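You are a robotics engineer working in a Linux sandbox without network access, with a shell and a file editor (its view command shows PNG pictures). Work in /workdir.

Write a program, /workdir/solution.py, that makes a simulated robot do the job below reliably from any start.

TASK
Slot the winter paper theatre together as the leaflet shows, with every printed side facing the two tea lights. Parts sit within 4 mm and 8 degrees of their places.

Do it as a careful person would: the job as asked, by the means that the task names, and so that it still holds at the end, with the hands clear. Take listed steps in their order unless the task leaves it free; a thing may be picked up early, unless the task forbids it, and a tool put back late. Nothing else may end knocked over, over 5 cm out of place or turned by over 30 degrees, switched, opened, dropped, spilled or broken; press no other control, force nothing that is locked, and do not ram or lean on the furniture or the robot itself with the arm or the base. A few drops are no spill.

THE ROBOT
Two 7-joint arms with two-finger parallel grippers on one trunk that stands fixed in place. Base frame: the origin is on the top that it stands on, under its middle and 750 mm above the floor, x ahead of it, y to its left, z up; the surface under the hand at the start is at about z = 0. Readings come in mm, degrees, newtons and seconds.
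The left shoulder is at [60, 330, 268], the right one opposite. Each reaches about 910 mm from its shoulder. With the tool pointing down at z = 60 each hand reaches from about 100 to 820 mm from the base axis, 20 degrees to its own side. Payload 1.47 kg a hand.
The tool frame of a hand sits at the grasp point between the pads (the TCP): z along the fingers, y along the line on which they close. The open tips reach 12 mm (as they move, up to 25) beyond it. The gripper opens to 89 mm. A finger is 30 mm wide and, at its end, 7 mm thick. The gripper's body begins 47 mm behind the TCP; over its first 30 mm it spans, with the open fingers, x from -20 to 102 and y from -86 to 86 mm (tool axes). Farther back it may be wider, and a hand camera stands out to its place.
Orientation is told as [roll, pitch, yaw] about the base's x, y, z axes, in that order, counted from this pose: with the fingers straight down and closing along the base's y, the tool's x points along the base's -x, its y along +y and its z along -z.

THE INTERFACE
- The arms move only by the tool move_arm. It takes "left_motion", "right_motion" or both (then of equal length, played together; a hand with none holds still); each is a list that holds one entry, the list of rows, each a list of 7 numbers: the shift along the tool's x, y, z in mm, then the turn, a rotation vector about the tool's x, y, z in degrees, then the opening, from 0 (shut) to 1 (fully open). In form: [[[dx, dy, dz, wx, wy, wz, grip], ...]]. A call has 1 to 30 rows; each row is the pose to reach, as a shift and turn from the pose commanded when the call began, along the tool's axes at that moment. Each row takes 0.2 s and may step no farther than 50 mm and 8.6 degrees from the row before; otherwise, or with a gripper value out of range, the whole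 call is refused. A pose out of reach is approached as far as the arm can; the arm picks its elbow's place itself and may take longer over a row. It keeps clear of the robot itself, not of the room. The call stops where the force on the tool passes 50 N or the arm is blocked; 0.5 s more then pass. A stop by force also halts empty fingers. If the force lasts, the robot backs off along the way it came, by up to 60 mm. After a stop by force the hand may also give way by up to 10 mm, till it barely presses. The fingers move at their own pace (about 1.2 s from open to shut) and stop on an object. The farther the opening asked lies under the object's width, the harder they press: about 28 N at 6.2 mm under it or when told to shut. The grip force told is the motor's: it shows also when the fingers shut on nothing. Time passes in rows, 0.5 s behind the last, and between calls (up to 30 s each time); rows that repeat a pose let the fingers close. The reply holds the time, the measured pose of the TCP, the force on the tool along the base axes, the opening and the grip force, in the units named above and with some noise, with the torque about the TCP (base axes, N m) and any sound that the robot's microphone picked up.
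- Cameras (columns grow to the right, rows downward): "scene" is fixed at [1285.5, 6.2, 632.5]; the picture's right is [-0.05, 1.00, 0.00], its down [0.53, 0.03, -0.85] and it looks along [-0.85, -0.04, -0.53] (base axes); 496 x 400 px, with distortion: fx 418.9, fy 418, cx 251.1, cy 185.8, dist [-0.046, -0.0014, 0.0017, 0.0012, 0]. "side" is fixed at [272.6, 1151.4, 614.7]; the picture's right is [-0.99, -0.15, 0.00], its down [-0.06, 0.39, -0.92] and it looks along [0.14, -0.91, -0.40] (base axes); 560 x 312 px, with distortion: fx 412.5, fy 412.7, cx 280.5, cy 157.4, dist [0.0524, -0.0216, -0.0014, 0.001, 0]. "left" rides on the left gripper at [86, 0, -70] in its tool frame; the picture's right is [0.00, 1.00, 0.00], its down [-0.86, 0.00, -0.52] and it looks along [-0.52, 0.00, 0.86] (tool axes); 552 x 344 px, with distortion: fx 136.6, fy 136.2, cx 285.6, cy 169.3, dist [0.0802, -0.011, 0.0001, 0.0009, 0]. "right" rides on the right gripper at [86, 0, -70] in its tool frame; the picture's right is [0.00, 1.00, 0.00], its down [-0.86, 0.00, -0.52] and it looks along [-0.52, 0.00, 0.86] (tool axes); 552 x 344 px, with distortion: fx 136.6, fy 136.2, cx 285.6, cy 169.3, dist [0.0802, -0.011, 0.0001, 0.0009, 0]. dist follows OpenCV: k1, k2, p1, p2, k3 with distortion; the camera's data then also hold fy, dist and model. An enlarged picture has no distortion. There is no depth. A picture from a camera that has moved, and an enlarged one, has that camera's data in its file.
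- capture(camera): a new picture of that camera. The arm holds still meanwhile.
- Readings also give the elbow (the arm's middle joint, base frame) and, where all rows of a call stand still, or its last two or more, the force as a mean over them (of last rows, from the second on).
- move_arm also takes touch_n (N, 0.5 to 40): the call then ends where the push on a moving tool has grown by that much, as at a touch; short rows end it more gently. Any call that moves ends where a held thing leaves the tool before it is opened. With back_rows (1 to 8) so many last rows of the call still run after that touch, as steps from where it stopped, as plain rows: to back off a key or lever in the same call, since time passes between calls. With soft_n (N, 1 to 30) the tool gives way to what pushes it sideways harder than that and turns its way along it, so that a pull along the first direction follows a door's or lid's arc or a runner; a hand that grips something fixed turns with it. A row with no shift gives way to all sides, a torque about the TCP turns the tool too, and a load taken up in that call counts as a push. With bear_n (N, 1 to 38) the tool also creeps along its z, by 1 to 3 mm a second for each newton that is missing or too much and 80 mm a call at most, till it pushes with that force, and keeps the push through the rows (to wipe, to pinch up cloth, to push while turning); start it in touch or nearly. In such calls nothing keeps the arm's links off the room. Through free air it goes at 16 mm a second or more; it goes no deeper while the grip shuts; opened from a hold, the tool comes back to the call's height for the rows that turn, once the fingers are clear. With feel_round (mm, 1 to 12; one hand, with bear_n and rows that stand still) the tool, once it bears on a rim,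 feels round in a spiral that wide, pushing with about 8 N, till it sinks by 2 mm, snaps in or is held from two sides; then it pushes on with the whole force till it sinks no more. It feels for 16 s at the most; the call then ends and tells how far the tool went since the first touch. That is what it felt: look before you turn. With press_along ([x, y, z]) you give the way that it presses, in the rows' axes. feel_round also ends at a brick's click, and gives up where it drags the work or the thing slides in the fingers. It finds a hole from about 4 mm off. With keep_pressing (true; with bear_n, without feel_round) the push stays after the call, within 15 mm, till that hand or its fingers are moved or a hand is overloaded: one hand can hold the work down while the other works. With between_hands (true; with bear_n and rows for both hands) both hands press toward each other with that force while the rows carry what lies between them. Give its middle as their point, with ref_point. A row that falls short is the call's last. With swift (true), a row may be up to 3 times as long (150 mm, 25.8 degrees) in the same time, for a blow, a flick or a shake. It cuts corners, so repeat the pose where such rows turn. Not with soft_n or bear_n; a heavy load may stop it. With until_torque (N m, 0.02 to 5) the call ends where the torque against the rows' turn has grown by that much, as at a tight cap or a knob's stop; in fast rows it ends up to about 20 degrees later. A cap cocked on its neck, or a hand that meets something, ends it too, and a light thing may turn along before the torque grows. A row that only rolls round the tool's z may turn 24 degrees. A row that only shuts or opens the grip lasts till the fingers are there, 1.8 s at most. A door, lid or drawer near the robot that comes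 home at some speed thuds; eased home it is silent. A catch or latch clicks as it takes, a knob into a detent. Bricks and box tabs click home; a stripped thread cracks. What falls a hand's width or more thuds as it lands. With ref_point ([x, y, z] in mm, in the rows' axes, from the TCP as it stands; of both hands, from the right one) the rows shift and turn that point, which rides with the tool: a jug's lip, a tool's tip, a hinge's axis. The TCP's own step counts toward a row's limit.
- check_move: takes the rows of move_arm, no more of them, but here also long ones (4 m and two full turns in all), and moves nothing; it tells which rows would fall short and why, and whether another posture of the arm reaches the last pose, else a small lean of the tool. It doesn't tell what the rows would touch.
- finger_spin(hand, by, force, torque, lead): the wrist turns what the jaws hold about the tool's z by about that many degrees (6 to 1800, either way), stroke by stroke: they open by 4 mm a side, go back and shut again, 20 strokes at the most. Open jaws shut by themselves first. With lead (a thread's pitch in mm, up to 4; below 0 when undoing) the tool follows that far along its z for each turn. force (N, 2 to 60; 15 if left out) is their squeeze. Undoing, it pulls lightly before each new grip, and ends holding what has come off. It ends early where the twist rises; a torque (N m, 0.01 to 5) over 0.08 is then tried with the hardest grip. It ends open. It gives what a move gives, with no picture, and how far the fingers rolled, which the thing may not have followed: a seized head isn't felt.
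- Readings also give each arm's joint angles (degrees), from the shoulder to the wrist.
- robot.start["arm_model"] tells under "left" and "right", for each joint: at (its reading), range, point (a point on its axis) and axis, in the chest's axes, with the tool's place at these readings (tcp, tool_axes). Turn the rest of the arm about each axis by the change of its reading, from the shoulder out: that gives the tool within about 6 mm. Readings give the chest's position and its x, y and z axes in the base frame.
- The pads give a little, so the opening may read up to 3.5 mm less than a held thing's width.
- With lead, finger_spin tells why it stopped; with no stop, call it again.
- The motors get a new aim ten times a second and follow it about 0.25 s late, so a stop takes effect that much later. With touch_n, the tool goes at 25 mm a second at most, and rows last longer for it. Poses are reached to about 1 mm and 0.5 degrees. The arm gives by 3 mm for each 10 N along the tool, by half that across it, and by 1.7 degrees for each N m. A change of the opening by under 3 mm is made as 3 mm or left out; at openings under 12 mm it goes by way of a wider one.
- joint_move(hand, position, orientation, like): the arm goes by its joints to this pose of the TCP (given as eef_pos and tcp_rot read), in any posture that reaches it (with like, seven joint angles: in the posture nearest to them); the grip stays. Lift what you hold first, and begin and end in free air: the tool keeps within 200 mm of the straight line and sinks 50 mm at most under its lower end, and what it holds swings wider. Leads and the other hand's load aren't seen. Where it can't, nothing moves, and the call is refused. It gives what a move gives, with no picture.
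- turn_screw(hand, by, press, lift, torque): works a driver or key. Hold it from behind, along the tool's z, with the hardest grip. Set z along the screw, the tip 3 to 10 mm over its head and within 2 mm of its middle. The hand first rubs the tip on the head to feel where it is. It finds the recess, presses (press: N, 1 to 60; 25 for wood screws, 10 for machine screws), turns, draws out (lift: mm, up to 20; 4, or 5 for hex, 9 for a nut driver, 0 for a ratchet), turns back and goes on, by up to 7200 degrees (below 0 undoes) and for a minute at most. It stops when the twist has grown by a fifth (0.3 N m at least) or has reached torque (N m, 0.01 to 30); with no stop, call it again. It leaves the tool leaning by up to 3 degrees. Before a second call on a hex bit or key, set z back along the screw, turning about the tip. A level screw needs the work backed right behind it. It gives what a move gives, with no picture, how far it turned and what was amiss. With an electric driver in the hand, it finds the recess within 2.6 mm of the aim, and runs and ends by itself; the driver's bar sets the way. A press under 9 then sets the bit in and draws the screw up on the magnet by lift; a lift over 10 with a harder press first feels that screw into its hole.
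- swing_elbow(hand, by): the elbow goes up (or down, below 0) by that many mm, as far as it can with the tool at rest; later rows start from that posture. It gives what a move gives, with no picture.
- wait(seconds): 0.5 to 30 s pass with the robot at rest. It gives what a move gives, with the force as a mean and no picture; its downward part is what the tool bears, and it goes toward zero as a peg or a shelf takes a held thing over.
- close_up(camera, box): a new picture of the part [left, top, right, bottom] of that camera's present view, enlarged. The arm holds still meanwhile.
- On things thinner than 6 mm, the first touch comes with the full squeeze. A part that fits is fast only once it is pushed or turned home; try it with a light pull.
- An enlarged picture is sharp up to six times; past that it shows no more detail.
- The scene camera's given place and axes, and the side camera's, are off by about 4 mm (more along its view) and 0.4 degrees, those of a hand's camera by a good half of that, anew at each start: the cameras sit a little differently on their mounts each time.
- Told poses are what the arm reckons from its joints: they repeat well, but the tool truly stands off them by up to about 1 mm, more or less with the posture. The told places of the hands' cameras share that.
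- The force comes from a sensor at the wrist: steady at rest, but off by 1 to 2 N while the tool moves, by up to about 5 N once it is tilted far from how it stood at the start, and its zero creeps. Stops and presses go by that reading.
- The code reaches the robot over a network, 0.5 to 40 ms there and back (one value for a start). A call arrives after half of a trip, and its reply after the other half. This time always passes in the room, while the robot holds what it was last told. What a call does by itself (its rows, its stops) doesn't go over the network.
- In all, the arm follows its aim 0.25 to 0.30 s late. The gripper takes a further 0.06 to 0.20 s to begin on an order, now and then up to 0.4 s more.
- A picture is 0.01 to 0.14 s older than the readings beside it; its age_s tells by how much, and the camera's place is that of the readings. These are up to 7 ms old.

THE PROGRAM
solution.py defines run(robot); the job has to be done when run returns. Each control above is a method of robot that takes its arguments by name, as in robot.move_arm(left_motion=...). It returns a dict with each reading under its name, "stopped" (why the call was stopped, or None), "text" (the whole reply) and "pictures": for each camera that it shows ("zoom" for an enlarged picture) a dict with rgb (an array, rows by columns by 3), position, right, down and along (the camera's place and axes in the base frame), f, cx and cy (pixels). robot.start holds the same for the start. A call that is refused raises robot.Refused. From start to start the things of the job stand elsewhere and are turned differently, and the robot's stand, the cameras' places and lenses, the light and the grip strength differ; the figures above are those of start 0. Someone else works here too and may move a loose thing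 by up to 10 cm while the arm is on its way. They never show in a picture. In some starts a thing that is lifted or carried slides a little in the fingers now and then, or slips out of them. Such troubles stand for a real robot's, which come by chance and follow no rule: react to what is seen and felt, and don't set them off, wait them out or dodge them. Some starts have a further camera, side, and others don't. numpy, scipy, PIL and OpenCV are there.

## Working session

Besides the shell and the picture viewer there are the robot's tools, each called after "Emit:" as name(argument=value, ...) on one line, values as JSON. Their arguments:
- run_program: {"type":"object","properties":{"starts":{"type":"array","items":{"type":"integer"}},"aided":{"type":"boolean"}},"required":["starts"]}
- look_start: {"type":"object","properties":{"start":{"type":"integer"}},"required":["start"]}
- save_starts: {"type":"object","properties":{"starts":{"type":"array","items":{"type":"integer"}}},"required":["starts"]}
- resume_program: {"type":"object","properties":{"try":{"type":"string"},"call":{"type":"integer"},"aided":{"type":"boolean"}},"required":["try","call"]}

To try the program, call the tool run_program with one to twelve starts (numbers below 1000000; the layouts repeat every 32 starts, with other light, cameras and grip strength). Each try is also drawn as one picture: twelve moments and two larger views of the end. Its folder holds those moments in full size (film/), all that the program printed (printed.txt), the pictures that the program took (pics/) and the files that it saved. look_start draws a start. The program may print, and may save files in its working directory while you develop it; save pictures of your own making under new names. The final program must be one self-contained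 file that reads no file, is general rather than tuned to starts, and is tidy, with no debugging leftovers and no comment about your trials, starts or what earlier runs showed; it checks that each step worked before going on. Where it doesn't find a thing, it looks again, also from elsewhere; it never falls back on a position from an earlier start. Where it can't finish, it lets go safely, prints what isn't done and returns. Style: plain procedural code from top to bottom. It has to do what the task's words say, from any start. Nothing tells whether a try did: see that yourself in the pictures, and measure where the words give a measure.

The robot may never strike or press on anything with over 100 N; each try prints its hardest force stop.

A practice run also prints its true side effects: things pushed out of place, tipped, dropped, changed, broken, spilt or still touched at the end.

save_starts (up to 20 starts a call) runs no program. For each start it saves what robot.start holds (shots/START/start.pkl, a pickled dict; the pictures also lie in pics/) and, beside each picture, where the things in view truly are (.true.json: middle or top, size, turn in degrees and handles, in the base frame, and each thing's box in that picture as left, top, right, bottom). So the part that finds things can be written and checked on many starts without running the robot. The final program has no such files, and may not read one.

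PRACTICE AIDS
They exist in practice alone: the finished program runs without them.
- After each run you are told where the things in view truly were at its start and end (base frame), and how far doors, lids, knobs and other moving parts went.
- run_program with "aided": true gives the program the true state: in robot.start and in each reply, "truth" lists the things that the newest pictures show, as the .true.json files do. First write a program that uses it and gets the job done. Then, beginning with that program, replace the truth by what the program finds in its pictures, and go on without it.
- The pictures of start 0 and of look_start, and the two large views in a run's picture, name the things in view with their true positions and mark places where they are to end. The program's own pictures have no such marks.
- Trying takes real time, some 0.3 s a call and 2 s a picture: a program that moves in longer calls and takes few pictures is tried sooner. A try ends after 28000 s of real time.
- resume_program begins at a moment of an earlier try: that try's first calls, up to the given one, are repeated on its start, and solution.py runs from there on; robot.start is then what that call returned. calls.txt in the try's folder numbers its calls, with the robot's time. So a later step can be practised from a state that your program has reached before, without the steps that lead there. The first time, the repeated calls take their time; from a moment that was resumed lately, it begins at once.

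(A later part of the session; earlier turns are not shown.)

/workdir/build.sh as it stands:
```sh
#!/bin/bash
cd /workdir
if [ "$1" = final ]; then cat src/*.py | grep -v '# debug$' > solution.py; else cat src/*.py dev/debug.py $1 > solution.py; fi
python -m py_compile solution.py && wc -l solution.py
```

```bash
cd /workdir && cat src/50_move.py src/60_plan.py
```

```text
# ---------------------------------------------------------------- what is known of the table, and moving over it

# Filled by begin(): the robot and its last reading, the arms and cameras, the opening asked of each hand, the pose of
# each loose thing, and for each part what it stands on or which hand holds it, with its pose there. A part that lies
# about stands on itself, and one that has to be looked for is "nowhere".
state = {}


def call(control, **arguments):
    reply = getattr(state["robot"], control)(**arguments)
    if "left the tool" in str(reply.get("stopped")):
        reply = {**state["robot"].wait(seconds=0.5), "stopped": reply["stopped"]}
    if "left_eef_pos" in reply:
        state["reading"] = reply
    if any(support in HANDS and not holds(support) for support, _ in state["parts"].values()):
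        raise Dropped
    return reply


def other(hand):
    return HANDS[hand == "left"]


def tool_pose(hand):
    roll, pitch, yaw = state["reading"][hand + "_tcp_rot"]
    return pose(*state["reading"][hand + "_eef_pos"], yaw, pitch, roll) @ DOWN


def grip_width(hand):
    return state["reading"][hand + "_grip_width"]


def holds(hand):
    return grip_width(hand) > state["openings"][hand] + 1.3


def raised(frame, by):
    return pose(z=by) @ frame


def part_boxes(name, frame):
    if name in LIGHTS:
        return [box(frame @ pose(yaw=yaw), (-17.2, 17.2), (-7.5, 7.5), (0, 17)) for yaw in (0, 45, 90, 135)] + [
            box(frame, (-4, 4), (-4, 4), (17, 35))]
    whole = (-CARDS[name]["width"] / 2, CARDS[name]["width"] / 2, CARDS[name]["height"])
    return [box(frame, (left, right), (-1.5, 1.5), (0, top)) for left, right, top in BLOCKS.get(name, [whole])]


def part_pose(name):
    support, local = state["parts"][name]
    return (tool_pose(support) if support in HANDS else state["poses"][support]) @ local


def middle_of(name):
    return at(part_pose(name), [0, 0, PARTS[name]["height"] / 2])


def set_loose(name, frame):
    state["poses"][name], state["parts"][name] = frame, (name, np.eye(4))


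def note_lost(name):
    state["parts"][name] = ("nowhere", part_pose(name))


def fixed_boxes():
    """The leaflet, then the pole that leans back between the arms, its bracket and its round foot."""
    return [box(state["poses"]["leaflet"] @ LEAFLET_LEAN, (-212, 212), (-2, 3), (0, 300)),
            box(pose(-10, 0, 110, pitch=-15), (-22, 22), (-22, 22), (0, 640)),
            box(np.eye(4), (-118, 76), (-27, 27), (75, 108)),
            *(box(pose(yaw=yaw), (-47, 47), (-20, 20), (0, 75)) for yaw in (0, 45, 90, 135))]


def standing_boxes(without=None):
    """The parts that stand on the table, in a rack or on the stage."""
    return [each for name, (support, _) in state["parts"].items() if name != without and support not in HANDS
            for each in part_boxes(name, part_pose(name))]


def grounds():
    """The table, the stage, and the racks' plates, trays and trays' rims: each as its colour and its box."""
    poses = state["poses"]
    found = [("table", box(np.eye(4), (-999, 1999), (-1999, 1999), (-99, 0))),
             ("stage", box(poses["stage"], (-95, 95), (-100, 100), (0, 18)))]
    for rack, (x, y, half_x, half_y) in TRAYS.items():
        tray = poses[rack] @ pose(x, y)
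        found.append(("tray", box(tray, (-half_x, half_x), (-half_y, half_y), (0, 5))))
        for side in (-1, 1):
            found.append(("tray", box(tray, (side * half_x, side * (half_x - 4)), (-half_y, half_y), (0, 11))))
            found.append(("tray", box(tray, (-half_x, half_x), (side * half_y, side * (half_y - 4)), (0, 11))))
        found += [("wood", box(poses[rack] @ pose(x, y), (-half_x, half_x), (-half_y, half_y), (0, 13)))
                  for x, y, half_x, half_y in PLATES[rack]]
    return found


def low_boxes():
    return [each for _, each in grounds()]


def ground_under(points):
    """The height of the table, tray, plate or stage under each point."""
    boxes = np.array(low_boxes())
    tops = [top_of(each) for each in boxes]
    boxes[:, 3, 2] = np.inf
    return np.where(distances_to(boxes, points) == 0, tops, 0).max(-1)


def held_boxes(hand, tool):
    return [each for name, (support, local) in state["parts"].items() if support == hand
            for each in part_boxes(name, tool @ local)]


def comfort(hand, tools, width, rise=0, own=(), name=None):
    """For each tool pose, the least clearance on the way straight down to it from `rise` higher; below 0 where it
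    is out of reach or touches something. Only the fingers may be close to the boxes `own` of the part in hand."""
    arm, heights = state["arms"][hand], np.linspace(0, rise, 3 if rise else 1)
    joints, room = solve_joints(arm, [raised(tool, height) for tool in tools for height in heights])
    scores = np.minimum(2 * room, arm_gaps(arm, joints, fixed_boxes())).reshape(len(tools), -1).min(1)
    fixed, loose, widths = fixed_boxes(), standing_boxes(name) + low_boxes(), np.broadcast_to(width, len(tools))
    for i in np.flatnonzero(scores > -5):
        scores[i] = min(scores[i], 2 * arm_gaps(arm, joints[i * len(heights)][None], loose)[0])
        for height in heights:
            boxes = hand_boxes(raised(tools[i], height), widths[i])
            finger_gap = box_gap(boxes[4:], loose)
            scores[i] = min(scores[i], box_gap(boxes, fixed) - 5, 4 * box_gap(boxes[:4], loose + list(own)),
                            99 if finger_gap > 0.8 else finger_gap - 10)
    return scores


def route_clearance(hand, route):
    """The least clearance of arm, hand and load while the joints go straight from posture to posture."""
    arm = state["arms"][hand]
    joints = np.concatenate([np.linspace(start, end, 2 + int(np.abs(end - start).max() / 5))
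                             for start, end in zip(route[:-1], route[1:])])
    resting = tool_pose(other(hand))
    boxes = (fixed_boxes() + standing_boxes() + low_boxes() + hand_boxes(resting, grip_width(other(hand)))
             + held_boxes(other(hand), resting))
    return min(arm_gaps(arm, joints, boxes).min(),
               *(box_gap(hand_boxes(tool, grip_width(hand)) + held_boxes(hand, tool), boxes)
                 for tool in forward(arm, joints)[0]))


def joint_move(hand, joints, tool):
    call("joint_move", hand=hand, position=tool[:3, 3].tolist(), like=joints.tolist(),
         orientation=Rotation.from_matrix((tool @ DOWN)[:3, :3]).as_euler("xyz", degrees=True).tolist())


def routes_to(hand, target):
    """Yields the routes of postures to the target that keep clear: the direct ones first, then the higher ones, and
    last those that pass closer to things than is wished."""
    arm, start = state["arms"][hand], np.array(state["reading"][hand + "_joint angles"], float)
    (goal, *above), (_, *rooms) = solve_joints(arm, [raised(target, height) for height in (0, 60, 120)])
    wanted = min(20, route_clearance(hand, [start, start]) - 3, route_clearance(hand, [goal, goal]) - 3)
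    routes, close = [[start, goal]] if abs(goal[0] - start[0]) < 50 else [], []
    for over in np.outer((0, 8, 16, 28, 42), (0, -1, 0, 0, 0, 1, 0)):
        routes += [[start, (start + goal) / 2 + over, goal],
                   [start, start + over, (start + goal) / 2 + over, goal + over, goal]]
        routes += [[start, start + over, (start + high) / 2 + over, high, goal]
                   for high, room in zip(above, rooms) if room > 2 and abs(high[6] - goal[6]) < 90]
    for route in routes:
        clearance = route_clearance(hand, route)
        if clearance >= wanted:
            yield route
        elif clearance > 4:
            close.append((clearance, route))
    yield from (route for _, route in sorted(close, key=lambda option: -option[0]))


def travel(hand, target):
    """Takes the hand through free air to the target; tells if it got there."""
    for _ in range(3):
        for route in routes_to(hand, target):
            try:
                for joints in route[1:-1]:
                    joint_move(hand, joints, forward(state["arms"][hand], joints[None])[0][0])
                joint_move(hand, route[-1], target)
            except state["robot"].Refused:
                print("   refused")  # debug
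                if np.abs(state["reading"][hand + "_joint angles"] - route[0]).max() < 2:
                    continue
            break
        call("wait", seconds=0.8)
        if norm(untwist(inv(tool_pose(hand)) @ target)) < 6:
            return True
    return False


def grip_of(hand):
    """The opening asked of the hand, from 0 to 1."""
    return float(np.clip((state["openings"][hand] + 1.6) / 92.8, 0, 1)) if state["openings"][hand] else 0.0


def glide(hand, target, step=25, **options):
    """Moves the tool straight to the target, `step` mm a row; tells why it stopped short, if it did."""
    while True:
        way = untwist(inv(tool_pose(hand)) @ target)
        count = int(np.ceil(max(norm(way[:3]) / step, norm(way[3:]) / 5, 1)))
        rows = [[*(way * min(i / count, 1)).tolist(), grip_of(hand)] for i in range(1, min(count + 1, 29) + 1)]
        stopped = call("move_arm", **{hand + "_motion": [rows]}, **options)["stopped"]
        if stopped or count <= 29:
            return stopped


def set_grip(hand, width, back=0):
    """Opens or shuts the fingers to that width, while the tool draws back by so much."""
    state["openings"][hand] = width
    call("move_arm", **{hand + "_motion": [[[0, 0, -float(back), 0, 0, 0, grip_of(hand)]] * 3]})


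def lift(hand, by):
    """Raises the tool, slowly at first."""
    top = raised(tool_pose(hand), by)
    glide(hand, raised(tool_pose(hand), min(by, 16)), 4)
    glide(hand, top)


def park(hand):
    side = np.sign(state["arms"][hand]["point"][0, 1])
    target = pose(330, 540 * side, 390, 180) @ DOWN
    return norm(tool_pose(hand)[:3, 3] - target[:3, 3]) < 20 or travel(hand, target)


def bring(hand, target):
    """Gets the other hand out of the way, then this one to the target, if need be by way of its own rest."""
    return park(other(hand)) and (travel(hand, target) or park(hand) and travel(hand, target))


# ---------------------------------------------------------------- choosing how to hold a part

def finger_pose(x, height, yaw, tilt, width, slide=0):
    """The tool's pose in a part's frame, with the lowest corner of the finger tips at that height."""
    corner = 15.5 * abs(np.sin(np.radians(tilt)))
    return pose(x, 0, height + corner, yaw) @ pose(slide, pitch=tilt) @ pose(z=tip_reach(width)) @ DOWN


def lean_of(grasp):
    """The angle by which the tool leans from the part's upright."""
    return np.degrees(np.arccos(np.clip(-grasp[2, 2], -1, 1)))


def usual_grasps(name):
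    """The ways to hold a part that stands, as the tool's poses in the part's frame, and a cost for each. The sleigh
    and the tea lights belong so close to the curtain that the hand leans away from it, with the jaws along it."""
    grip = PARTS[name]["grip"]
    if name in LIGHTS:
        ways = [(finger_pose(0, grip, 90, tilt, 37, slide), abs(tilt + 20) / 5)
                for tilt, slide in ((-15, -6), (-20, -4), (-28, 0), (-36, 3), (-45, 5))]
    elif name == "sleigh":
        along_its_ends = pose(2.3, 0, 25, pitch=-13.2) @ pose(z=-25)
        ways = [(along_its_ends @ finger_pose(0, grip, 90, tilt, 39, slide), abs(tilt + 20) / 3 + 9 - slide)
                for tilt, slide in ((-16, 5), (-20, 6), (-20, 9), (-24, 9), (-29, 9), (-35, 9))]
    else:
        ways = [(finger_pose(x, grip, yaw, tilt, 3), abs(tilt) / 3 + abs(x) / 8)
                for yaw in ([0] if name in COMBS else [0, 180]) for x in (span(50, 25) if name in PANELS else [0])
                for tilt in (span(14, 7) if name in COMBS else span(40 if x else 30, 10)) if x * tilt >= 0]
    return np.array([grasp for grasp, _ in ways]), np.array([cost for _, cost in ways])


@cache
def face_grasps(name):
    """The ways to take a card by its faces from any side, and a cost for each that grows as the hold gets poorer."""
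    ways, heights = [], np.arange(100, -100, -1)
    for angle, x in grid([-15, 15, *range(-150, 210, 30)], span(75, 15)):
        frame = pose(z=CARDS[name]["height"] / 2, pitch=angle) @ pose(x)
        covered = (depth_inside(name, at(frame, grid(span(15, 1), [0], heights))) > 0).reshape(31, -1).sum(0)
        first = (covered > 0).argmax()
        for depth in (10, 15, 22, 32):
            area = covered[:first + depth].sum()
            ways += [(frame @ finger_pose(0, heights[first] - depth, yaw, 0, 3), abs(x) / 12 + max(0, 350 - area) / 40)
                     for yaw in (0, 180) if area > 80]
    return np.array([grasp for grasp, _ in ways]), np.array([cost for _, cost in ways])


def turns_of(name):
    """The turns that leave the part looking the same."""
    return [pose(yaw=turn) for turn in range(0, 360, 20 if name in LIGHTS else 180 if name in COMBS else 360)]


def rise_over(support, frame):
    """How far a part at `frame` must rise to pass over what stands on that support."""
    tops = [top_of(each) for name, (stands_on, _) in state["parts"].items() if stands_on == support
            for each in part_boxes(name, part_pose(name))]
    return max(70, max(tops, default=0) + 30 - frame[2, 3])


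def rooms_at(name, place, hands, grasps, taking=False):
    """For each hand, grasp and turn of the part, the clearance on the way straight down to it at that place."""
    frame, opening = state["poses"][place[0]] @ place[1], PARTS[name]["jaws"][0 if taking else 2]
    tools = [frame @ turn @ grasp for grasp in grasps for turn in turns_of(name)]
    return np.reshape([comfort(hand, tools, opening, rise_over(place[0], frame), part_boxes(name, frame), name)
                       for hand in hands], (len(hands), len(grasps), -1))


def resting_places(name):
    """The free places in the racks where the part can be set down to be taken up otherwise."""
    free = [card for each, card in CARDS.items() if each == name or state["parts"][each][0] == "stage"]
    if name in LIGHTS:
        return [(card["rack"], raised(card["in_rack"], 8)) for card in free]
    return [(card["rack"], card["in_rack"] @ pose(yaw=turn)) for card in free for turn in (0, 180)
            if card["foot"] >= CARDS[name]["foot"]]


def merits(taking, placing, costs):
    """For each hand and grasp, how well it suits both ends of a carry; 0 or less where it does not."""
    room = np.minimum(taking.max(2), placing.max(2))
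    merit = np.where(room > 0, (np.minimum(room, 28) + np.minimum(room, 80) / 100) * (1 - costs / 28), room)
    return np.where(costs < 22, merit, -99)


def ease_of_putting(name):
    """The merit of the best way to set the part in its place on the stage."""
    grasps, costs = usual_grasps(name)
    placing = rooms_at(name, ("stage", PARTS[name]["on_stage"]), HANDS, grasps)
    return merits(placing, placing, costs).max()


def best_carry(name, hands, grasps, costs, taking, to_stage=True):
    """Where to carry the part next, and the merit of each hand and grasp for that. It is the part's place on the
    stage or, where no one grasp serves both for `taking` it and for placing it, a resting place."""
    goal, (usual, usual_costs) = ("stage", PARTS[name]["on_stage"]), usual_grasps(name)
    best = goal, merits(taking, rooms_at(name, goal, hands, grasps), costs) - 99 * (not to_stage)
    if best[1].max() < 7 and merits(taking, taking, costs).max() > 0:
        placing = rooms_at(name, goal, HANDS, usual)
        for rest in resting_places(name):
            legs = merits(taking, rooms_at(name, rest, hands, grasps), costs) / 2
            if legs.max() > max(best[1].max(), 0) and best[1].max() < 10:
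                onward = merits(rooms_at(name, rest, HANDS, usual, True), placing, usual_costs)
                legs = np.minimum(legs, onward.max() / 2)
                best = (rest, legs) if legs.max() > max(best[1].max(), 0) else best
    return best


def plan(name):
    """How to take up a part that stands: the merit, the hand, and the grasp with the part turned to suit it."""
    grasps, costs = usual_grasps(name)
    taking = rooms_at(name, state["parts"][name], HANDS, grasps, True)
    _, table = best_carry(name, HANDS, grasps, costs, taking)
    hand, grasp = np.unravel_index(table.argmax(), table.shape)
    return table.max(), HANDS[hand], grasps[grasp], turns_of(name)[taking[hand, grasp].argmax()]
```

```bash
cd /workdir && cat src/62_handle.py src/65_stage.py src/66_job.py
```

```text
# ---------------------------------------------------------------- taking a part and setting it down

def still_there(hand, thing, reach):
    """Measures the thing afresh from where the hand is; tells if it is within `reach` of where it was."""
    if thing in LIGHTS:
        return measure_light(look(hand, around(state["poses"][thing], 36)), thing)
    middle = state["poses"][thing] @ pose(40 * (thing == "panel rack"))
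    return measure(look(hand, around(middle, 150)), thing, reach)


def approach(hand, support, local, rise, near):
    """Brings the tool to `near` above its pose `local` on the support, by way of `rise` above it. Where the stage
    or a rack does not show as it was, the hand goes up again and looks for it. Tells if the tool is there."""
    def target(height):
        return raised(state["poses"][support] @ local, height)

    for found_again in (False, True):
        before = state["poses"][support]
        if not bring(hand, target(rise)):
            raise Unfinished(f"the way to the {support} is not clear")
        if still_there(hand, support, 8) or found_again:
            stopped = glide(hand, target(near + 10), 5, touch_n=6)
            if not stopped and (still_there(hand, support, 6) or found_again):
                glide(hand, target(near), 2.5, touch_n=4)
                return True
            lift(hand, (target(rise) - tool_pose(hand))[2, 3])
            if stopped:
                return False
        if support in LIGHTS:
            return False
        if not search(support, 120):
            raise Unfinished(f"the {support} cannot be found")
        if norm((state["poses"][support] - before)[:2, 3]) > 5:
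            return False
    return False


def note_held(name, hand, grasp):
    """Notes the part as held in that grasp, but for how far the tool stands off it along the pads."""
    miss = untwist(inv(tool_pose(hand)) @ part_pose(name) @ grasp)
    state["parts"][name] = (hand, twist(miss @ ALONG_PADS) @ inv(grasp))


def take(name):
    """Takes the part up from where it stands; one that is not there has to be looked for. Tells if any of the usual
    grasps has room."""
    merit, hand, grasp, turn = plan(name)
    print(name, hand, "merit", round(merit), "grasp", untwist(grasp @ DOWN).round())  # debug
    if merit <= -3:
        if ease_of_putting(name) <= -3:
            raise Unfinished(f"no hand reaches the place of the {name}")
        return False
    part, (support, local) = PARTS[name], state["parts"][name]
    state["parts"][name] = support, local @ turn
    rise = rise_over(support, part_pose(name))
    set_grip(hand, part["jaws"][0])
    if approach(hand, support, local @ turn @ grasp, rise, part["height"] - part["grip"] + 4):
        if not glide(hand, part_pose(name) @ grasp, 4, touch_n=6):
            set_grip(hand, part["jaws"][1])
            print("   gripped", untwist(inv(part_pose(name) @ grasp) @ tool_pose(hand)).round(1), grip_width(hand), state["reading"][hand + "_finger_force"])  # debug
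            if holds(hand):
                note_held(name, hand, grasp)
            else:
                set_grip(hand, part["jaws"][0])
        if state["parts"][name][0] != hand:
            note_lost(name)
        lift(hand, rise)
        tell(hand, name, "lifted")  # debug
    else:
        note_lost(name)
    return True


def rub(hand, seat, support, shifts):
    """Bears lightly on the held part while it passes level through these shifts (x, y) from its seat."""
    tool = tool_pose(hand)
    corners = np.r_[[tool[:2, 3]], seat[:2, 3] + shifts @ state["poses"][support][:2, :2].T]
    steps = np.linspace(0, 4 / 3, 25)[1:] * len(shifts)
    path = [np.interp(steps, range(len(corners)), each) for each in corners.T]
    rows = [[*spot, 0, 0, 0, grip_of(hand)] for spot in at(inv(tool), np.c_[(*path, 0 * steps + tool[2, 3])]).tolist()]
    call("move_arm", **{hand + "_motion": [rows]}, bear_n=4, press_along=(-tool[2, :3]).tolist())


def lower(hand, support, local, back, on_top):
    """Lowers the held part, `back` mm behind where the tool's pose `local` would seat it; how far short of its seat it
    stays. Where it catches, the hand rubs it round in small loops. A part that goes on top is swayed first, which tips
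    the panels in the play of their slots till the notches meet, and ends in the middle."""
    def short():
        return (tool_pose(hand) - seat)[2, 3]

    seat, centre, sways = state["poses"][support] @ local, [(0, 0)], [[(0, -PLAY - 0.5)], [(0, PLAY + 0.5)]] * 2
    loops = [np.r_[ring(radius, 0, 8)[[*range(8), 0], :2], centre] for radius in (1.5, 3)]
    if glide(hand, state["poses"][support] @ pose(0, back, -5) @ local, 1, touch_n=3.5) and short() > 1.5:
        rub(hand, seat, support, [(0, back)])
        print("   bore", round(short(), 1))  # debug
    for shifts in sways + loops + sways if on_top else loops:
        if short() > 3:
            rub(hand, seat, support, shifts)
            print("   swayed", round(short(), 1))  # debug
    if on_top and norm((tool_pose(hand) - seat)[:2, 3]) > 2.5:
        rub(hand, seat, support, centre)
    print("   lowered", untwist(inv(seat) @ tool_pose(hand)).round(1), "short", round(short(), 1), state["reading"][hand + "_wrist_force"])  # debug
    return short()


def put(name, support, local, allowed):
    """Sets the held part into that place, and lets go if it comes to rest within `allowed` of its seat; tells if so.
    A finger tips each panel to the back of its slot's play, so that the first comb meets them all alike."""
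    hand, held = state["parts"][name]
    rise = rise_over(support, state["poses"][support] @ local)
    local = local @ turns_of(name)[rooms_at(name, (support, local), [hand], [inv(held)]).argmax()]
    back = PLAY if support == "stage" and name == COMBS[0] else 0
    if not approach(hand, support, pose(0, back) @ local @ inv(held), rise, PARTS[name]["sink"] + 5):
        return False
    tell(hand, name, "near")  # debug
    seated = -4 < lower(hand, support, local @ inv(held), back, local[2, 3] > 100) < allowed
    if seated:
        state["parts"][name] = (support, local)
        set_grip(hand, grip_width(hand) + 11)
        if support == "stage" and name in PANELS:
            glide(hand, pose(*state["poses"]["stage"][:3, 1] * (PLAY + 4.5)) @ tool_pose(hand), 1)
    tell(hand, name, "placed" if seated else "stuck")  # debug
    lift(hand, rise)
    leans()  # debug
    if seated and not in_place(hand, name):
        print("   NOT IN PLACE", name)  # debug
        note_lost(name)
    return seated


def in_place(hand, name):
    """Whether the part shows where it has been put, leaning as it may, to the hand's camera or the scene's."""
    still_there(hand, state["parts"][name][0], 6)
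    if name in LIGHTS:
        state["poses"][name] = part_pose(name)
        return still_there(hand, name, 0) and norm((state["poses"][name] - part_pose(name))[:2, 3]) < 3
    frames = np.array([part_pose(name) @ pose(0, y, roll=roll) for y, roll in grid(span(4, 2), span(3, 1.5))])
    sightings = (sighting(look(camera, surroundings(name)), name) for camera in (hand, "scene"))
    return any(match([each], frames, card_edges(name, 2.5, 150), 2.5).max() > SURE / 2 for each in sightings)


# ---------------------------------------------------------------- making room round the stage

def strains(steps, stage):
    """How hard each of these steps is, to take a part or to put it, with the stage at that pose and the earlier parts
    on it: next to 0 with room to spare, 1 with none."""
    known, eases = (state["poses"]["stage"], dict(state["parts"])), []
    state["poses"]["stage"] = stage
    for name, part in PARTS.items():
        if ("take", name) in steps:
            eases.append(rooms_at(name, state["parts"][name], HANDS, usual_grasps(name)[0], True).max() / 2.5)
        if ("put", name) in steps:
            eases.append(ease_of_putting(name))
        state["parts"][name] = ("stage", part["on_stage"])
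    state["poses"]["stage"], state["parts"] = known
    return np.exp(-np.maximum(eases, -20) / 6)


def better_places():
    """Places close by for the stage, the best first, if some step is hard with the stage where it stands."""
    stage, waiting = state["poses"]["stage"], [name for name in PARTS if state["parts"][name][0] != "stage"]
    steps = [(action, name) for name in waiting for action in ("take", "put")
             if action == "put" or norm(middle_of(name) - stage[:3, 3]) < 280]
    now = strains(steps, stage)
    print("   ease", (-6 * np.log(now)).round().astype(int))  # debug
    if now.max() < 0.15:
        return []
    tight = [step for step, strain in zip(steps, now) if strain > 0.03]
    walls = fixed_boxes() + low_boxes()[2:] + [each for name in waiting for each in part_boxes(name, part_pose(name))]
    options = []
    for way in np.r_[ring(36, 0, 8), [[0, 0, 0]]]:
        for turn in span(22, 11):
            gaps = [box_gap([box(stage @ pose(*way * share, turn * share), (-95, 95), (-100, 100), (0, 18))], walls)
                    for share in (0, 0.5, 1)]
            if min(gaps[1:]) >= min(gaps[0], 8):
                place, cost = stage @ pose(*way, turn), 0.05 + norm(way) / 1200 + abs(turn) / 600
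                options.append((now[now > 0.03].sum() - strains(tight, place).sum() - cost, cost, place))
    options = [(now.sum() - strains(steps, place).sum() - cost, place)
               for gain, cost, place in sorted(options, key=lambda option: -option[0])[:10] if gain > 0]
    print("   places", [(round(e, 2), *untwist(inv(stage) @ p)[[0, 1, 5]].round().tolist()) for e, p in sorted(options, key=lambda option: -option[0])[:4]], len(options))  # debug
    return [place for gain, place in sorted(options, key=lambda option: -option[0]) if gain > 0]


def shift_stage():
    """Slides the stage to a better place, if it needs one, by the wall between a well and its edge."""
    grasps = np.array([pose(x, y, 0, yaw + flip) @ finger_pose(0, 13.5, 0, 0, 26) for flip in (0, 180)
                       for x, y, yaw in ((-81, -70, 90), (81, -70, 90), (-62, -87.5, 0), (62, -87.5, 0))])
    for place in better_places():
        rooms = np.array([np.minimum(*(comfort(hand, raised(frame @ grasps, 6), 33, 80)
                                       for frame in (state["poses"]["stage"], place))) for hand in HANDS])
        if rooms.max() > 5:
            break
    else:
        return
    hand, grasp = HANDS[rooms.max(1).argmax()], grasps[rooms.max(0).argmax()]
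    print("   shift stage", hand, untwist(grasp @ DOWN).round(), rooms.max().round(), untwist(inv(state["poses"]["stage"]) @ place).round())  # debug
    set_grip(hand, 33)
    if approach(hand, "stage", grasp, 90, 14):
        if not glide(hand, state["poses"]["stage"] @ grasp, 1, touch_n=3):
            set_grip(hand, 0)
            print("   gripped", grip_width(hand))  # debug
            if holds(hand):
                glide(hand, place @ grasp, 1.5, touch_n=12)
                slid = tool_pose(hand) @ inv(grasp)
                state["poses"]["stage"] = state["judged"] = pose(*slid[:2, 3], 0, yaw_of(slid))
            set_grip(hand, 30)
        lift(hand, 90)
        if not search("stage", 48):
            raise Unfinished("the stage cannot be found")


def make_room():
    """Judges the stage's place at first, and again whenever it has been found somewhere else."""
    for _ in range(3):
        if norm((state["poses"]["stage"] - state["judged"])[:2, 3]) > 20:
            state["judged"] = state["poses"]["stage"]
            shift_stage()


# ---------------------------------------------------------------- the job

def deliver(name, tried):
    """Puts the held part in its place, or else where it can be taken up anew, or else into the other hand. After
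    each miss it looks how the card lies in the fingers."""
    for to_stage, allowed in ((True, 3), (True, 4.5), (True, 4.5), (False, 4.5), (False, 4.5)):
        hand, held = state["parts"][name]
        place, merit = best_carry(name, [hand], [inv(held)], np.array([lean_of(inv(held)) / 3]),
                                  np.full((1, 1, 1), 99), to_stage)
        print("   deliver", name, hand, place[0], place[1][:2, 3], merit.round())  # debug
        if merit.max() <= -3:
            break
        if put(name, *place, allowed if name in CARDS else 3 if place[0] == "stage" else 12):
            return
        if name in CARDS:
            inspect(name)
    if name in LIGHTS:
        raise Unfinished(f"the {name} cannot be set down")
    hand_over(name, tried)


def draw_back():
    """Takes the hands out from between things, along their fingers."""
    for hand in sorted(HANDS, key=lambda each: -state["openings"][each]):
        if tool_pose(hand)[2, 3] < 340:
            glide(hand, tool_pose(hand) @ pose(z=-70), 8)


def install(name):
    """Brings the part to its place on the stage, from wherever it is or gets to."""
    tried, sightings, light_searches = [], None, cycle((search_light, stand_up))
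    for _ in range(30):
        support = state["parts"][name][0]
        try:
            if support == "stage":
                return
            if support in HANDS:
                deliver(name, tried)
            elif support != "nowhere" and take(name):
                if sightings and state["parts"][name][0] in HANDS:
                    inspect(name)
            elif name in CARDS:
                sightings = search_card(name)
                if state["parts"][name][0] in (name, support):
                    pick_up(name, sightings, tried)
            elif not any(next(light_searches)(name) for _ in range(2)):
                raise Unfinished(f"the {name} cannot be found")
        except Dropped:
            print(f"Slipped out of the fingers: the {name}.")
            note_lost(name)
            draw_back()
    raise Unfinished(f"the {name} does not go into its place")


def straighten(name):
    """Looks whether a crest leans, in its notches or with the whole theatre; if so, the jaws centre it."""
    leans, (grasps, costs) = grid(span(7, 0.5), span(18, 2)), usual_grasps(name)
    for _ in range(5):
        rooms = rooms_at(name, state["parts"][name], HANDS, grasps, True)
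        table = merits(rooms, rooms, costs)
        hand, grasp = HANDS[table.max(1).argmax()], grasps[table.max(0).argmax()]
        set_grip(hand, 20)
        if approach(hand, "stage", state["parts"][name][1] @ grasp, 80, 70):
            frames = np.array([part_pose(name) @ pose(0, y, 20, roll=roll) @ pose(z=-20) for y, roll in leans])
            scores = match([sighting(look(hand, surroundings(name)), name)], frames, card_edges(name, 1.5, 150), 1.5)
            print("   lean", name, leans[scores.argmax()], scores.max().round(2)); globals()["leans"]()  # debug
            if scores.max() > SURE and (np.abs(leans[scores.argmax()]) < (2, 5)).all():
                return
            set_grip(hand, 40)
            if not glide(hand, part_pose(name) @ grasp, 3, touch_n=3):
                set_grip(hand, 0)
                set_grip(hand, 14)
            lift(hand, 80)
    raise Unfinished(f"the {name} does not stand upright")


def let_go():
    """Sets down what a hand still holds, on the bare end of the figures' tray if it can get there."""
    for name, (hand, _) in list(state["parts"].items()):
        if hand in HANDS:
            try:
                spot = at(state["poses"]["figure rack"], [20, -150, tool_pose(hand)[2, 3]])
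                target = pose(*(spot - tool_pose(hand)[:3, 3])) @ tool_pose(hand)
                if comfort(hand, [target], grip_width(hand))[0] > 10:
                    bring(hand, target)
                glide(hand, raised(tool_pose(hand), -tool_pose(hand)[2, 3]), 4, touch_n=3)
            except Dropped:
                pass
            note_lost(name)
            set_grip(hand, grip_width(hand) + 11)
            lift(hand, 150)


def begin(robot):
    start = robot.start
    state.update(robot=robot, reading=start, poses={"nowhere": pose(z=-999)}, corrections={},
                 judged=np.eye(4), openings=dict.fromkeys(HANDS, 89),
                 parts={**{name: (card["rack"], card["in_rack"]) for name, card in CARDS.items()},
                        **dict.fromkeys(LIGHTS, ("nowhere", np.eye(4)))},
                 cameras={name: as_view(picture) for name, picture in start["pictures"].items()},
                 arms={hand: {"chest": np.array(start["chest position"], float), "swivel": 0,
                              **{key: np.array(value, float) for key, value in start["arm_model"][hand].items()}}
                       for hand in HANDS})
    for hand in HANDS:
        state["cameras"][hand]["pose"] = inv(tool_pose(hand)) @ state["cameras"][hand]["pose"]


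def run(robot):
    begin(robot)
    try:
        survey()
        for name in PARTS:
            make_room()
            checkpoint(name)  # debug
            soft_install(name)  # debug
            continue  # debug
            install(name)
        for name in CRESTS:
            straighten(name)
        print("The theatre is put together.")
    except (Unfinished, robot.Refused) as reason:
        left = [name for name, (support, _) in state["parts"].items() if support != "stage"]
        print(f"Stopped: {reason}. Not yet in place: {', '.join(left) or 'none of the parts'}.")
        let_go()
    for hand in HANDS:
        park(hand)
    finale()  # debug
```

```bash
cd /workdir && ./build.sh && python -c "import ast;ast.parse(open('solution.py').read())"
```

```text
2278 solution.py
```

Emit:
run_program(starts=[21,29,15], aided=true)

```text
start 21: the program ran to its end; ended at 1129 s after 651 calls; force stops 0; side effects: none; picture: runs/046_start21/film.png
truly, at the start (base frame, mm): theatre stage middle [507.0, -224.0, 9.0], turned -119.0 degrees; curtain panel middle [564.0, -565.0, 61.0], turned 94.0 degrees; icicle panel middle [647.0, -559.0, 61.0], turned 94.0 degrees; forest panel middle [527.0, -567.0, 61.0], turned 94.0 degrees; hill panel middle [607.0, -562.0, 61.0], turned 94.0 degrees; night sky panel middle [487.0, -570.0, 61.0], turned 94.0 degrees; card cottage middle [514.0, 50.0, 37.0], turned 90.0 degrees; card deer middle [514.0, 118.0, 34.0], turned 90.0 degrees; card fox middle [569.0, 88.0, 29.0], turned 90.0 degrees; card snowman middle [569.0, 150.0, 34.0], turned 90.0 degrees; card sleigh middle [569.0, 21.0, 23.0], turned 90.0 degrees; notched comb middle [559.0, -448.0, 20.0], turned -176.0 degrees;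 battery tea light middle [610.0, 182.0, 23.0], turned -138.0 degrees; notched comb middle [556.0, -411.0, 20.0], turned -176.0 degrees; battery tea light middle [344.0, 60.0, 18.0], turned 53.0 degrees; star crest middle [459.0, 85.0, 28.0], turned 90.0 degrees
truly, at the end (base frame, mm): theatre stage middle [541.0, -225.0, 9.0], turned -120.0 degrees; curtain panel middle [510.0, -207.0, 62.0], turned -120.0 degrees; icicle panel middle [536.0, -222.0, 62.0], turned -120.0 degrees; forest panel middle [562.0, -237.0, 62.0], turned -120.0 degrees; hill panel middle [588.0, -252.0, 62.0], turned -120.0 degrees; night sky panel middle [614.0, -267.0, 62.0], turned -120.0 degrees; card cottage middle [591.0, -279.0, 38.0], turned -120.0 degrees; card deer middle [584.0, -230.0, 35.0], turned -120.0 degrees; card fox middle [535.0, -256.0, 30.0], turned -120.0 degrees; card snowman middle [544.0, -180.0, 35.0], turned -120.0 degrees; card sleigh middle [479.0, -191.0, 24.0], turned -120.0 degrees; notched comb middle [530.0, -293.0, 117.0], turned 150.0 degrees; battery tea light middle [511.0, -136.0, 30.0], turned 122.0 degrees; notched comb middle [594.0, -182.0, 117.0], turned 150.0 degrees; battery tea light middle [449.0, -243.0, 30.0], turned 155.0 degrees; star crest middle [510.0, -208.0, 143.0], turned -120.0 degrees
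The theatre is put together.
FINALE t 1128.6 calls 651 seen 15 worst 1.0 odd {} []

start 29: the program ran to its end; ended at 204 s after 140 calls; force stops 0; side effects: none; picture: runs/046_start29/film.png
truly, at the start (base frame, mm): theatre stage middle [449.0, -69.0, 9.0], turned 131.0 degrees; curtain panel middle [751.0, -300.0, 61.0], turned 132.0 degrees; icicle panel middle [811.0, -244.0, 61.0], turned 132.0 degrees; forest panel middle [723.0, -325.0, 61.0], turned 132.0 degrees; hill panel middle [782.0, -271.0, 61.0], turned 132.0 degrees; night sky panel middle [693.0, -352.0, 61.0], turned 132.0 degrees; card cottage middle [257.0, 116.0, 37.0], turned 135.0 degrees; card deer middle [209.0, 164.0, 34.0], turned 135.0 degrees; card fox middle [269.0, 182.0, 29.0], turned 135.0 degrees; card snowman middle [226.0, 226.0, 34.0], turned 135.0 degrees; card sleigh middle [317.0, 134.0, 23.0], turned 135.0 degrees; notched comb middle [673.0, -212.0, 20.0], turned -138.0 degrees; battery tea light middle [252.0, 272.0, 23.0], turned 123.0 degrees; notched comb middle [648.0, -185.0, 20.0], turned -138.0 degrees; battery tea light middle [45.0, 79.0, 18.0], turned 132.0 degrees; star crest middle [194.0, 102.0, 28.0], turned 135.0 degrees
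truly, at the end (base frame, mm): theatre stage middle [450.0, -68.0, 9.0], turned 131.0 degrees; curtain panel middle [751.0, -300.0, 61.0], turned 132.0 degrees; icicle panel middle [811.0, -244.0, 61.0], turned 132.0 degrees; forest panel middle [723.0, -325.0, 61.0], turned 132.0 degrees; hill panel middle [782.0, -271.0, 61.0], turned 132.0 degrees; night sky panel middle [693.0, -352.0, 61.0], turned 132.0 degrees; card cottage middle [383.0, -97.0, 38.0], turned 131.0 degrees; card deer middle [209.0, 164.0, 34.0], turned 135.0 degrees; card fox middle [269.0, 182.0, 29.0], turned 135.0 degrees; card snowman middle [226.0, 226.0, 34.0], turned 135.0 degrees; card sleigh middle [317.0, 135.0, 23.0], turned 135.0 degrees; notched comb middle [673.0, -212.0, 20.0], turned -138.0 degrees; battery tea light middle [253.0, 272.0, 23.0], turned 124.0 degrees; notched comb middle [648.0, -185.0, 20.0], turned -138.0 degrees; battery tea light middle [45.0, 79.0, 18.0], turned 132.0 degrees; star crest middle [194.0, 102.0, 28.0], turned 135.0 degrees
UNFINISHED the way to the figure rack is not clear
Stopped: the way to the figure rack is not clear. Not yet in place: deer, fox, snowman, night sky, hill, forest, icicles, curtain, first comb, second comb, moon crest, star crest, sleigh, first tea light, second tea light.
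FINALE t 204.4 calls 140 seen 1 worst 0.4 odd {} ['the way to the figure rack is not clear']

start 15: the program ran to its end; ended at 378 s after 225 calls; force stops 0; side effects: none; picture: runs/046_start15/film.png
truly, at the start (base frame, mm): theatre stage middle [420.0, -61.0, 9.0], turned -40.0 degrees; curtain panel middle [733.0, -289.0, 61.0], turned 131.0 degrees; icicle panel middle [795.0, -234.0, 61.0], turned 131.0 degrees; forest panel middle [705.0, -314.0, 61.0], turned 131.0 degrees; hill panel middle [765.0, -261.0, 61.0], turned 131.0 degrees; night sky panel middle [675.0, -340.0, 61.0], turned 131.0 degrees; card cottage middle [257.0, 116.0, 37.0], turned 135.0 degrees; card deer middle [209.0, 164.0, 34.0], turned 135.0 degrees; card fox middle [269.0, 182.0, 29.0], turned 135.0 degrees; card snowman middle [226.0, 226.0, 34.0], turned 135.0 degrees; card sleigh middle [317.0, 134.0, 23.0], turned 135.0 degrees; notched comb middle [657.0, -199.0, 20.0], turned -139.0 degrees; battery tea light middle [256.0, 287.0, 23.0], turned 124.0 degrees; notched comb middle [633.0, -172.0, 20.0], turned -139.0 degrees; battery tea light middle [62.0, 73.0, 18.0], turned -34.0 degrees; star crest middle [194.0, 102.0, 28.0], turned 135.0 degrees
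truly, at the end (base frame, mm): theatre stage middle [452.0, -55.0, 9.0], turned -40.0 degrees; curtain panel middle [733.0, -289.0, 61.0], turned 131.0 degrees; icicle panel middle [795.0, -234.0, 61.0], turned 131.0 degrees; forest panel middle [705.0, -314.0, 61.0], turned 131.0 degrees; hill panel middle [765.0, -261.0, 61.0], turned 131.0 degrees; night sky panel middle [675.0, -340.0, 61.0], turned 131.0 degrees; card cottage middle [514.0, -16.0, 38.0], turned -40.0 degrees; card deer middle [465.0, -13.0, 35.0], turned -40.0 degrees; card fox middle [482.0, -67.0, 30.0], turned -40.0 degrees; card snowman middle [226.0, 226.0, 34.0], turned 135.0 degrees; card sleigh middle [317.0, 135.0, 23.0], turned 135.0 degrees; notched comb middle [657.0, -199.0, 20.0], turned -139.0 degrees; battery tea light middle [256.0, 287.0, 23.0], turned 124.0 degrees; notched comb middle [633.0, -172.0, 20.0], turned -139.0 degrees; battery tea light middle [62.0, 73.0, 18.0], turned -34.0 degrees; star crest middle [194.0, 102.0, 28.0], turned 135.0 degrees
UNFINISHED the way to the figure rack is not clear
Stopped: the way to the figure rack is not clear. Not yet in place: snowman, night sky, hill, forest, icicles, curtain, first comb, second comb, moon crest, star crest, sleigh, first tea light, second tea light.
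FINALE t 377.8 calls 225 seen 3 worst 1.4 odd {} ['the way to the figure rack is not clear']
```

```bash
cd /workdir && tail -30 runs/046_start29/printed.txt | cut -c1-220; tail -32 runs/046_start29/calls.txt | cut -c1-260; echo; tail -20 runs/046_start15/printed.txt | cut -c1-220; tail -25 runs/046_start15/calls.txt | cut -c1-260; cat /tmp/mk/a.txt | cut -c1-200
```

```text
UNFINISHED the way to the figure rack is not clear
Stopped: the way to the figure rack is not clear. Not yet in place: deer, fox, snowman, night sky, hill, forest, icicles, curtain, first comb, second comb, moon crest, star crest, sleigh, first tea light, second tea ligh
FINALE t 204.4 calls 140 seen 1 worst 0.4 odd {} ['the way to the figure rack is not clear']
99 157.8 s move_arm
100 157.8 s close_up
101 160.0 s move_arm
102 165.3 s move_arm
103 170.6 s move_arm
104 172.0 s move_arm
105 172.0 s close_up
106 173.5 s move_arm
107 174.8 s move_arm
108 174.8 s close_up
109 174.9 s close_up
110 175.1 s close_up
111 177.4 s move_arm
112 179.3 s joint_move
113 180.6 s wait
114 181.7 s joint_move
115 183.1 s wait
116 184.1 s joint_move
117 185.4 s wait
118 187.8 s joint_move
119 189.4 s joint_move
120 190.7 s wait
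121 192.4 s joint_move
122 193.7 s wait
123 195.7 s joint_move
124 197.0 s wait
125 198.0 s joint_move
126 199.3 s wait
127 200.9 s joint_move
128 203.1 s joint_move
129 204.4 s wait
130 204.4 s close_up

UNFINISHED the way to the figure rack is not clear
Stopped: the way to the figure rack is not clear. Not yet in place: snowman, night sky, hill, forest, icicles, curtain, first comb, second comb, moon crest, star crest, sleigh, first tea light, second tea light.
FINALE t 377.8 calls 225 seen 3 worst 1.4 odd {} ['the way to the figure rack is not clear']
190 346.9 s move_arm
191 348.5 s move_arm
192 348.5 s close_up
193 348.5 s close_up
194 348.7 s close_up
195 350.8 s move_arm
196 352.0 s joint_move
197 353.3 s wait
198 354.4 s joint_move
199 355.7 s wait
200 356.6 s joint_move
201 357.9 s wait
202 359.7 s joint_move
203 361.2 s joint_move
204 362.5 s wait
205 364.9 s joint_move
206 366.2 s wait
207 367.5 s joint_move
208 368.8 s wait
209 370.6 s joint_move
210 371.9 s wait
211 374.3 s joint_move
212 376.5 s joint_move
213 377.8 s wait
214 377.8 s close_up
0 ok | low [] shift [3, -2, 0] over [178, 144, 150] ref 0 short [] [] 20 s
1 ok | low [] shift [0, 4, 0] over [155, 151, 181] ref 0 short [] [] 30 s
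2 ok | low [] shift [-6, -2, 0] over [0, 0, 0] ref 0 short [] [] 20 s
3 ok | low [(5, 'sleigh')] shift [-10, 34, 0] over [0, 0, 63] ref 0 short [] [] 145 s
4 ok | low [] shift [11, 0, 0] over [0, 0, 0] ref 0 short [] [] 16 s
5 ok | low [] shift [7, 2, 0] over [0, 0, 0] ref 0 short [] [] 19 s
6 ok | low [] shift [1, -1, 0] over [111, 0, 153] ref 0 short [] [] 19 s
7 ok | low [] shift [3, 3, 0] over [40, 0, 109] ref 0 short [] [] 21 s
8 ok | low [] shift [-4, 4, 0] over [169, 155, 160] ref 0 short [] [] 30 s
9 ok | low [] shift [9, 34, 0] over [21, 163, 0] ref 0 short [] [] 89 s
10 ok | low [] shift [11, 34, 0] over [249, 133, 109] ref 0 short [] [] 124 s
11 ok | low [] shift [-9, 0, 0] over [179, 165, 0] ref 0 short [] [] 21 s
12 ok | low [] shift [-6, 4, 0] over [0, 0, 0] ref 0 short [] [] 17 s
13 ok | low [] shift [9, 3, 0] over [113, 154, 0] ref 0 short [] [] 16 s
14 ok | low [] shift [8, -1, 0] over [0, 0, 0] ref 0 short [] [] 16 s
15 ok | low [(5, 'icicles')] shift [5, 3, 0] over [147, 35, 96] ref 0 short [] [] 61 s
16 ok | low [] shift [2, -1, 0] over [0, 0, 0] ref 0 short [] [] 37 s
17 ok | low [] shift [45, 1, 22] over [151, 143, 146] ref 0 short [] [] 72 s
18 ok | low [] shift [-2, 2, 0] over [0, 0, 0] ref 0 short [] [] 17 s
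19 ok | low [] shift [-2, 3, 0] over [0, 0, 0] ref 0 short [] [] 15 s
20 ok | low [] shift [-5, 0, 0] over [0, 0, 0] ref 0 short [] [] 19 s
21 ok | low [] shift [-19, 26, 0] over [0, 0, 0] ref 0 short [] [] 80 s
22 ok | low [] shift [-3, -2, 0] over [146, 185, 163] ref 0 short [] [] 28 s
23 ok | low [] shift [5, 1, 0] over [160, 25, 188] ref 0 short [] [] 17 s
24 ok | low [] shift [-4, -1, 0] over [173, 148, 40] ref 0 short [] [] 17 s
25 ok | low [] shift [-8, -4, 0] over [0, 0, 0] ref 0 short [] [] 15 s
26 ok | low [] shift [0, -2, 0] over [154, 157, 158] ref 0 short [] [] 29 s
27 ok | low [] shift [-21, 24, 0] over [0, 0, 43] ref 0 short [] [] 85 s
28 ok | low [(5, 'icicles')] shift [8, 3, 0] over [159, 184, 17] ref 0 short [('left', -3), ('left', -3)] [] 18 s
29 ok | low [] shift [-11, 0, 0] over [0, 0, 0] ref 0 short [] [] 17 s
30 ok | low [] shift [-6, -1, 0] over [0, 0, 0] ref 0 short [] [] 14 s
31 ok | low [] shift [10, 33, 0] over [0, 0, 0] ref 0 short [('right', -4), ('right', -4)] [] 93 s
32 ok | low [] shift [-8, 1, 0] over [0, 0, 0] ref 0 short [] [] 17 s
33 ok | low [] shift [-27, 26, -22] over [96, 223, 6] ref 0 short [] [] 118 s
34 ok | low [] shift [-12, 3, 0] over [0, 0, 0] ref 0 short [] [] 20 s
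35 ok | low [] shift [-4, 36, 0] over [19, 0, 0] ref 0 short [] [] 118 s
36 ok | low [] shift [-7, -2, 11] over [180, 147, 145] ref 0 short [] [] 71 s
37 ok | low [] shift [5, 37, 0] over [0, 0, 0] ref 0 short [] [] 87 s
38 ok | low [] shift [0, -2, 11] over [0, 0, 0] ref 0 short [] [] 75 s
39 ok | low [] shift [0, 0, 0] over [141, 209, 150] ref 0 short [] [] 28 s
40 ok | low [] shift [6, 2, 0] over [173, 175, 161] ref 0 short [] [] 20 s
41 ok | low [] shift [11, 2, 0] over [169, 156, 0] ref 0 short [] [] 15 s
42 ok | low [] shift [7, 0, 0] over [0, 0, 0] ref 0 short [] [] 17 s
```

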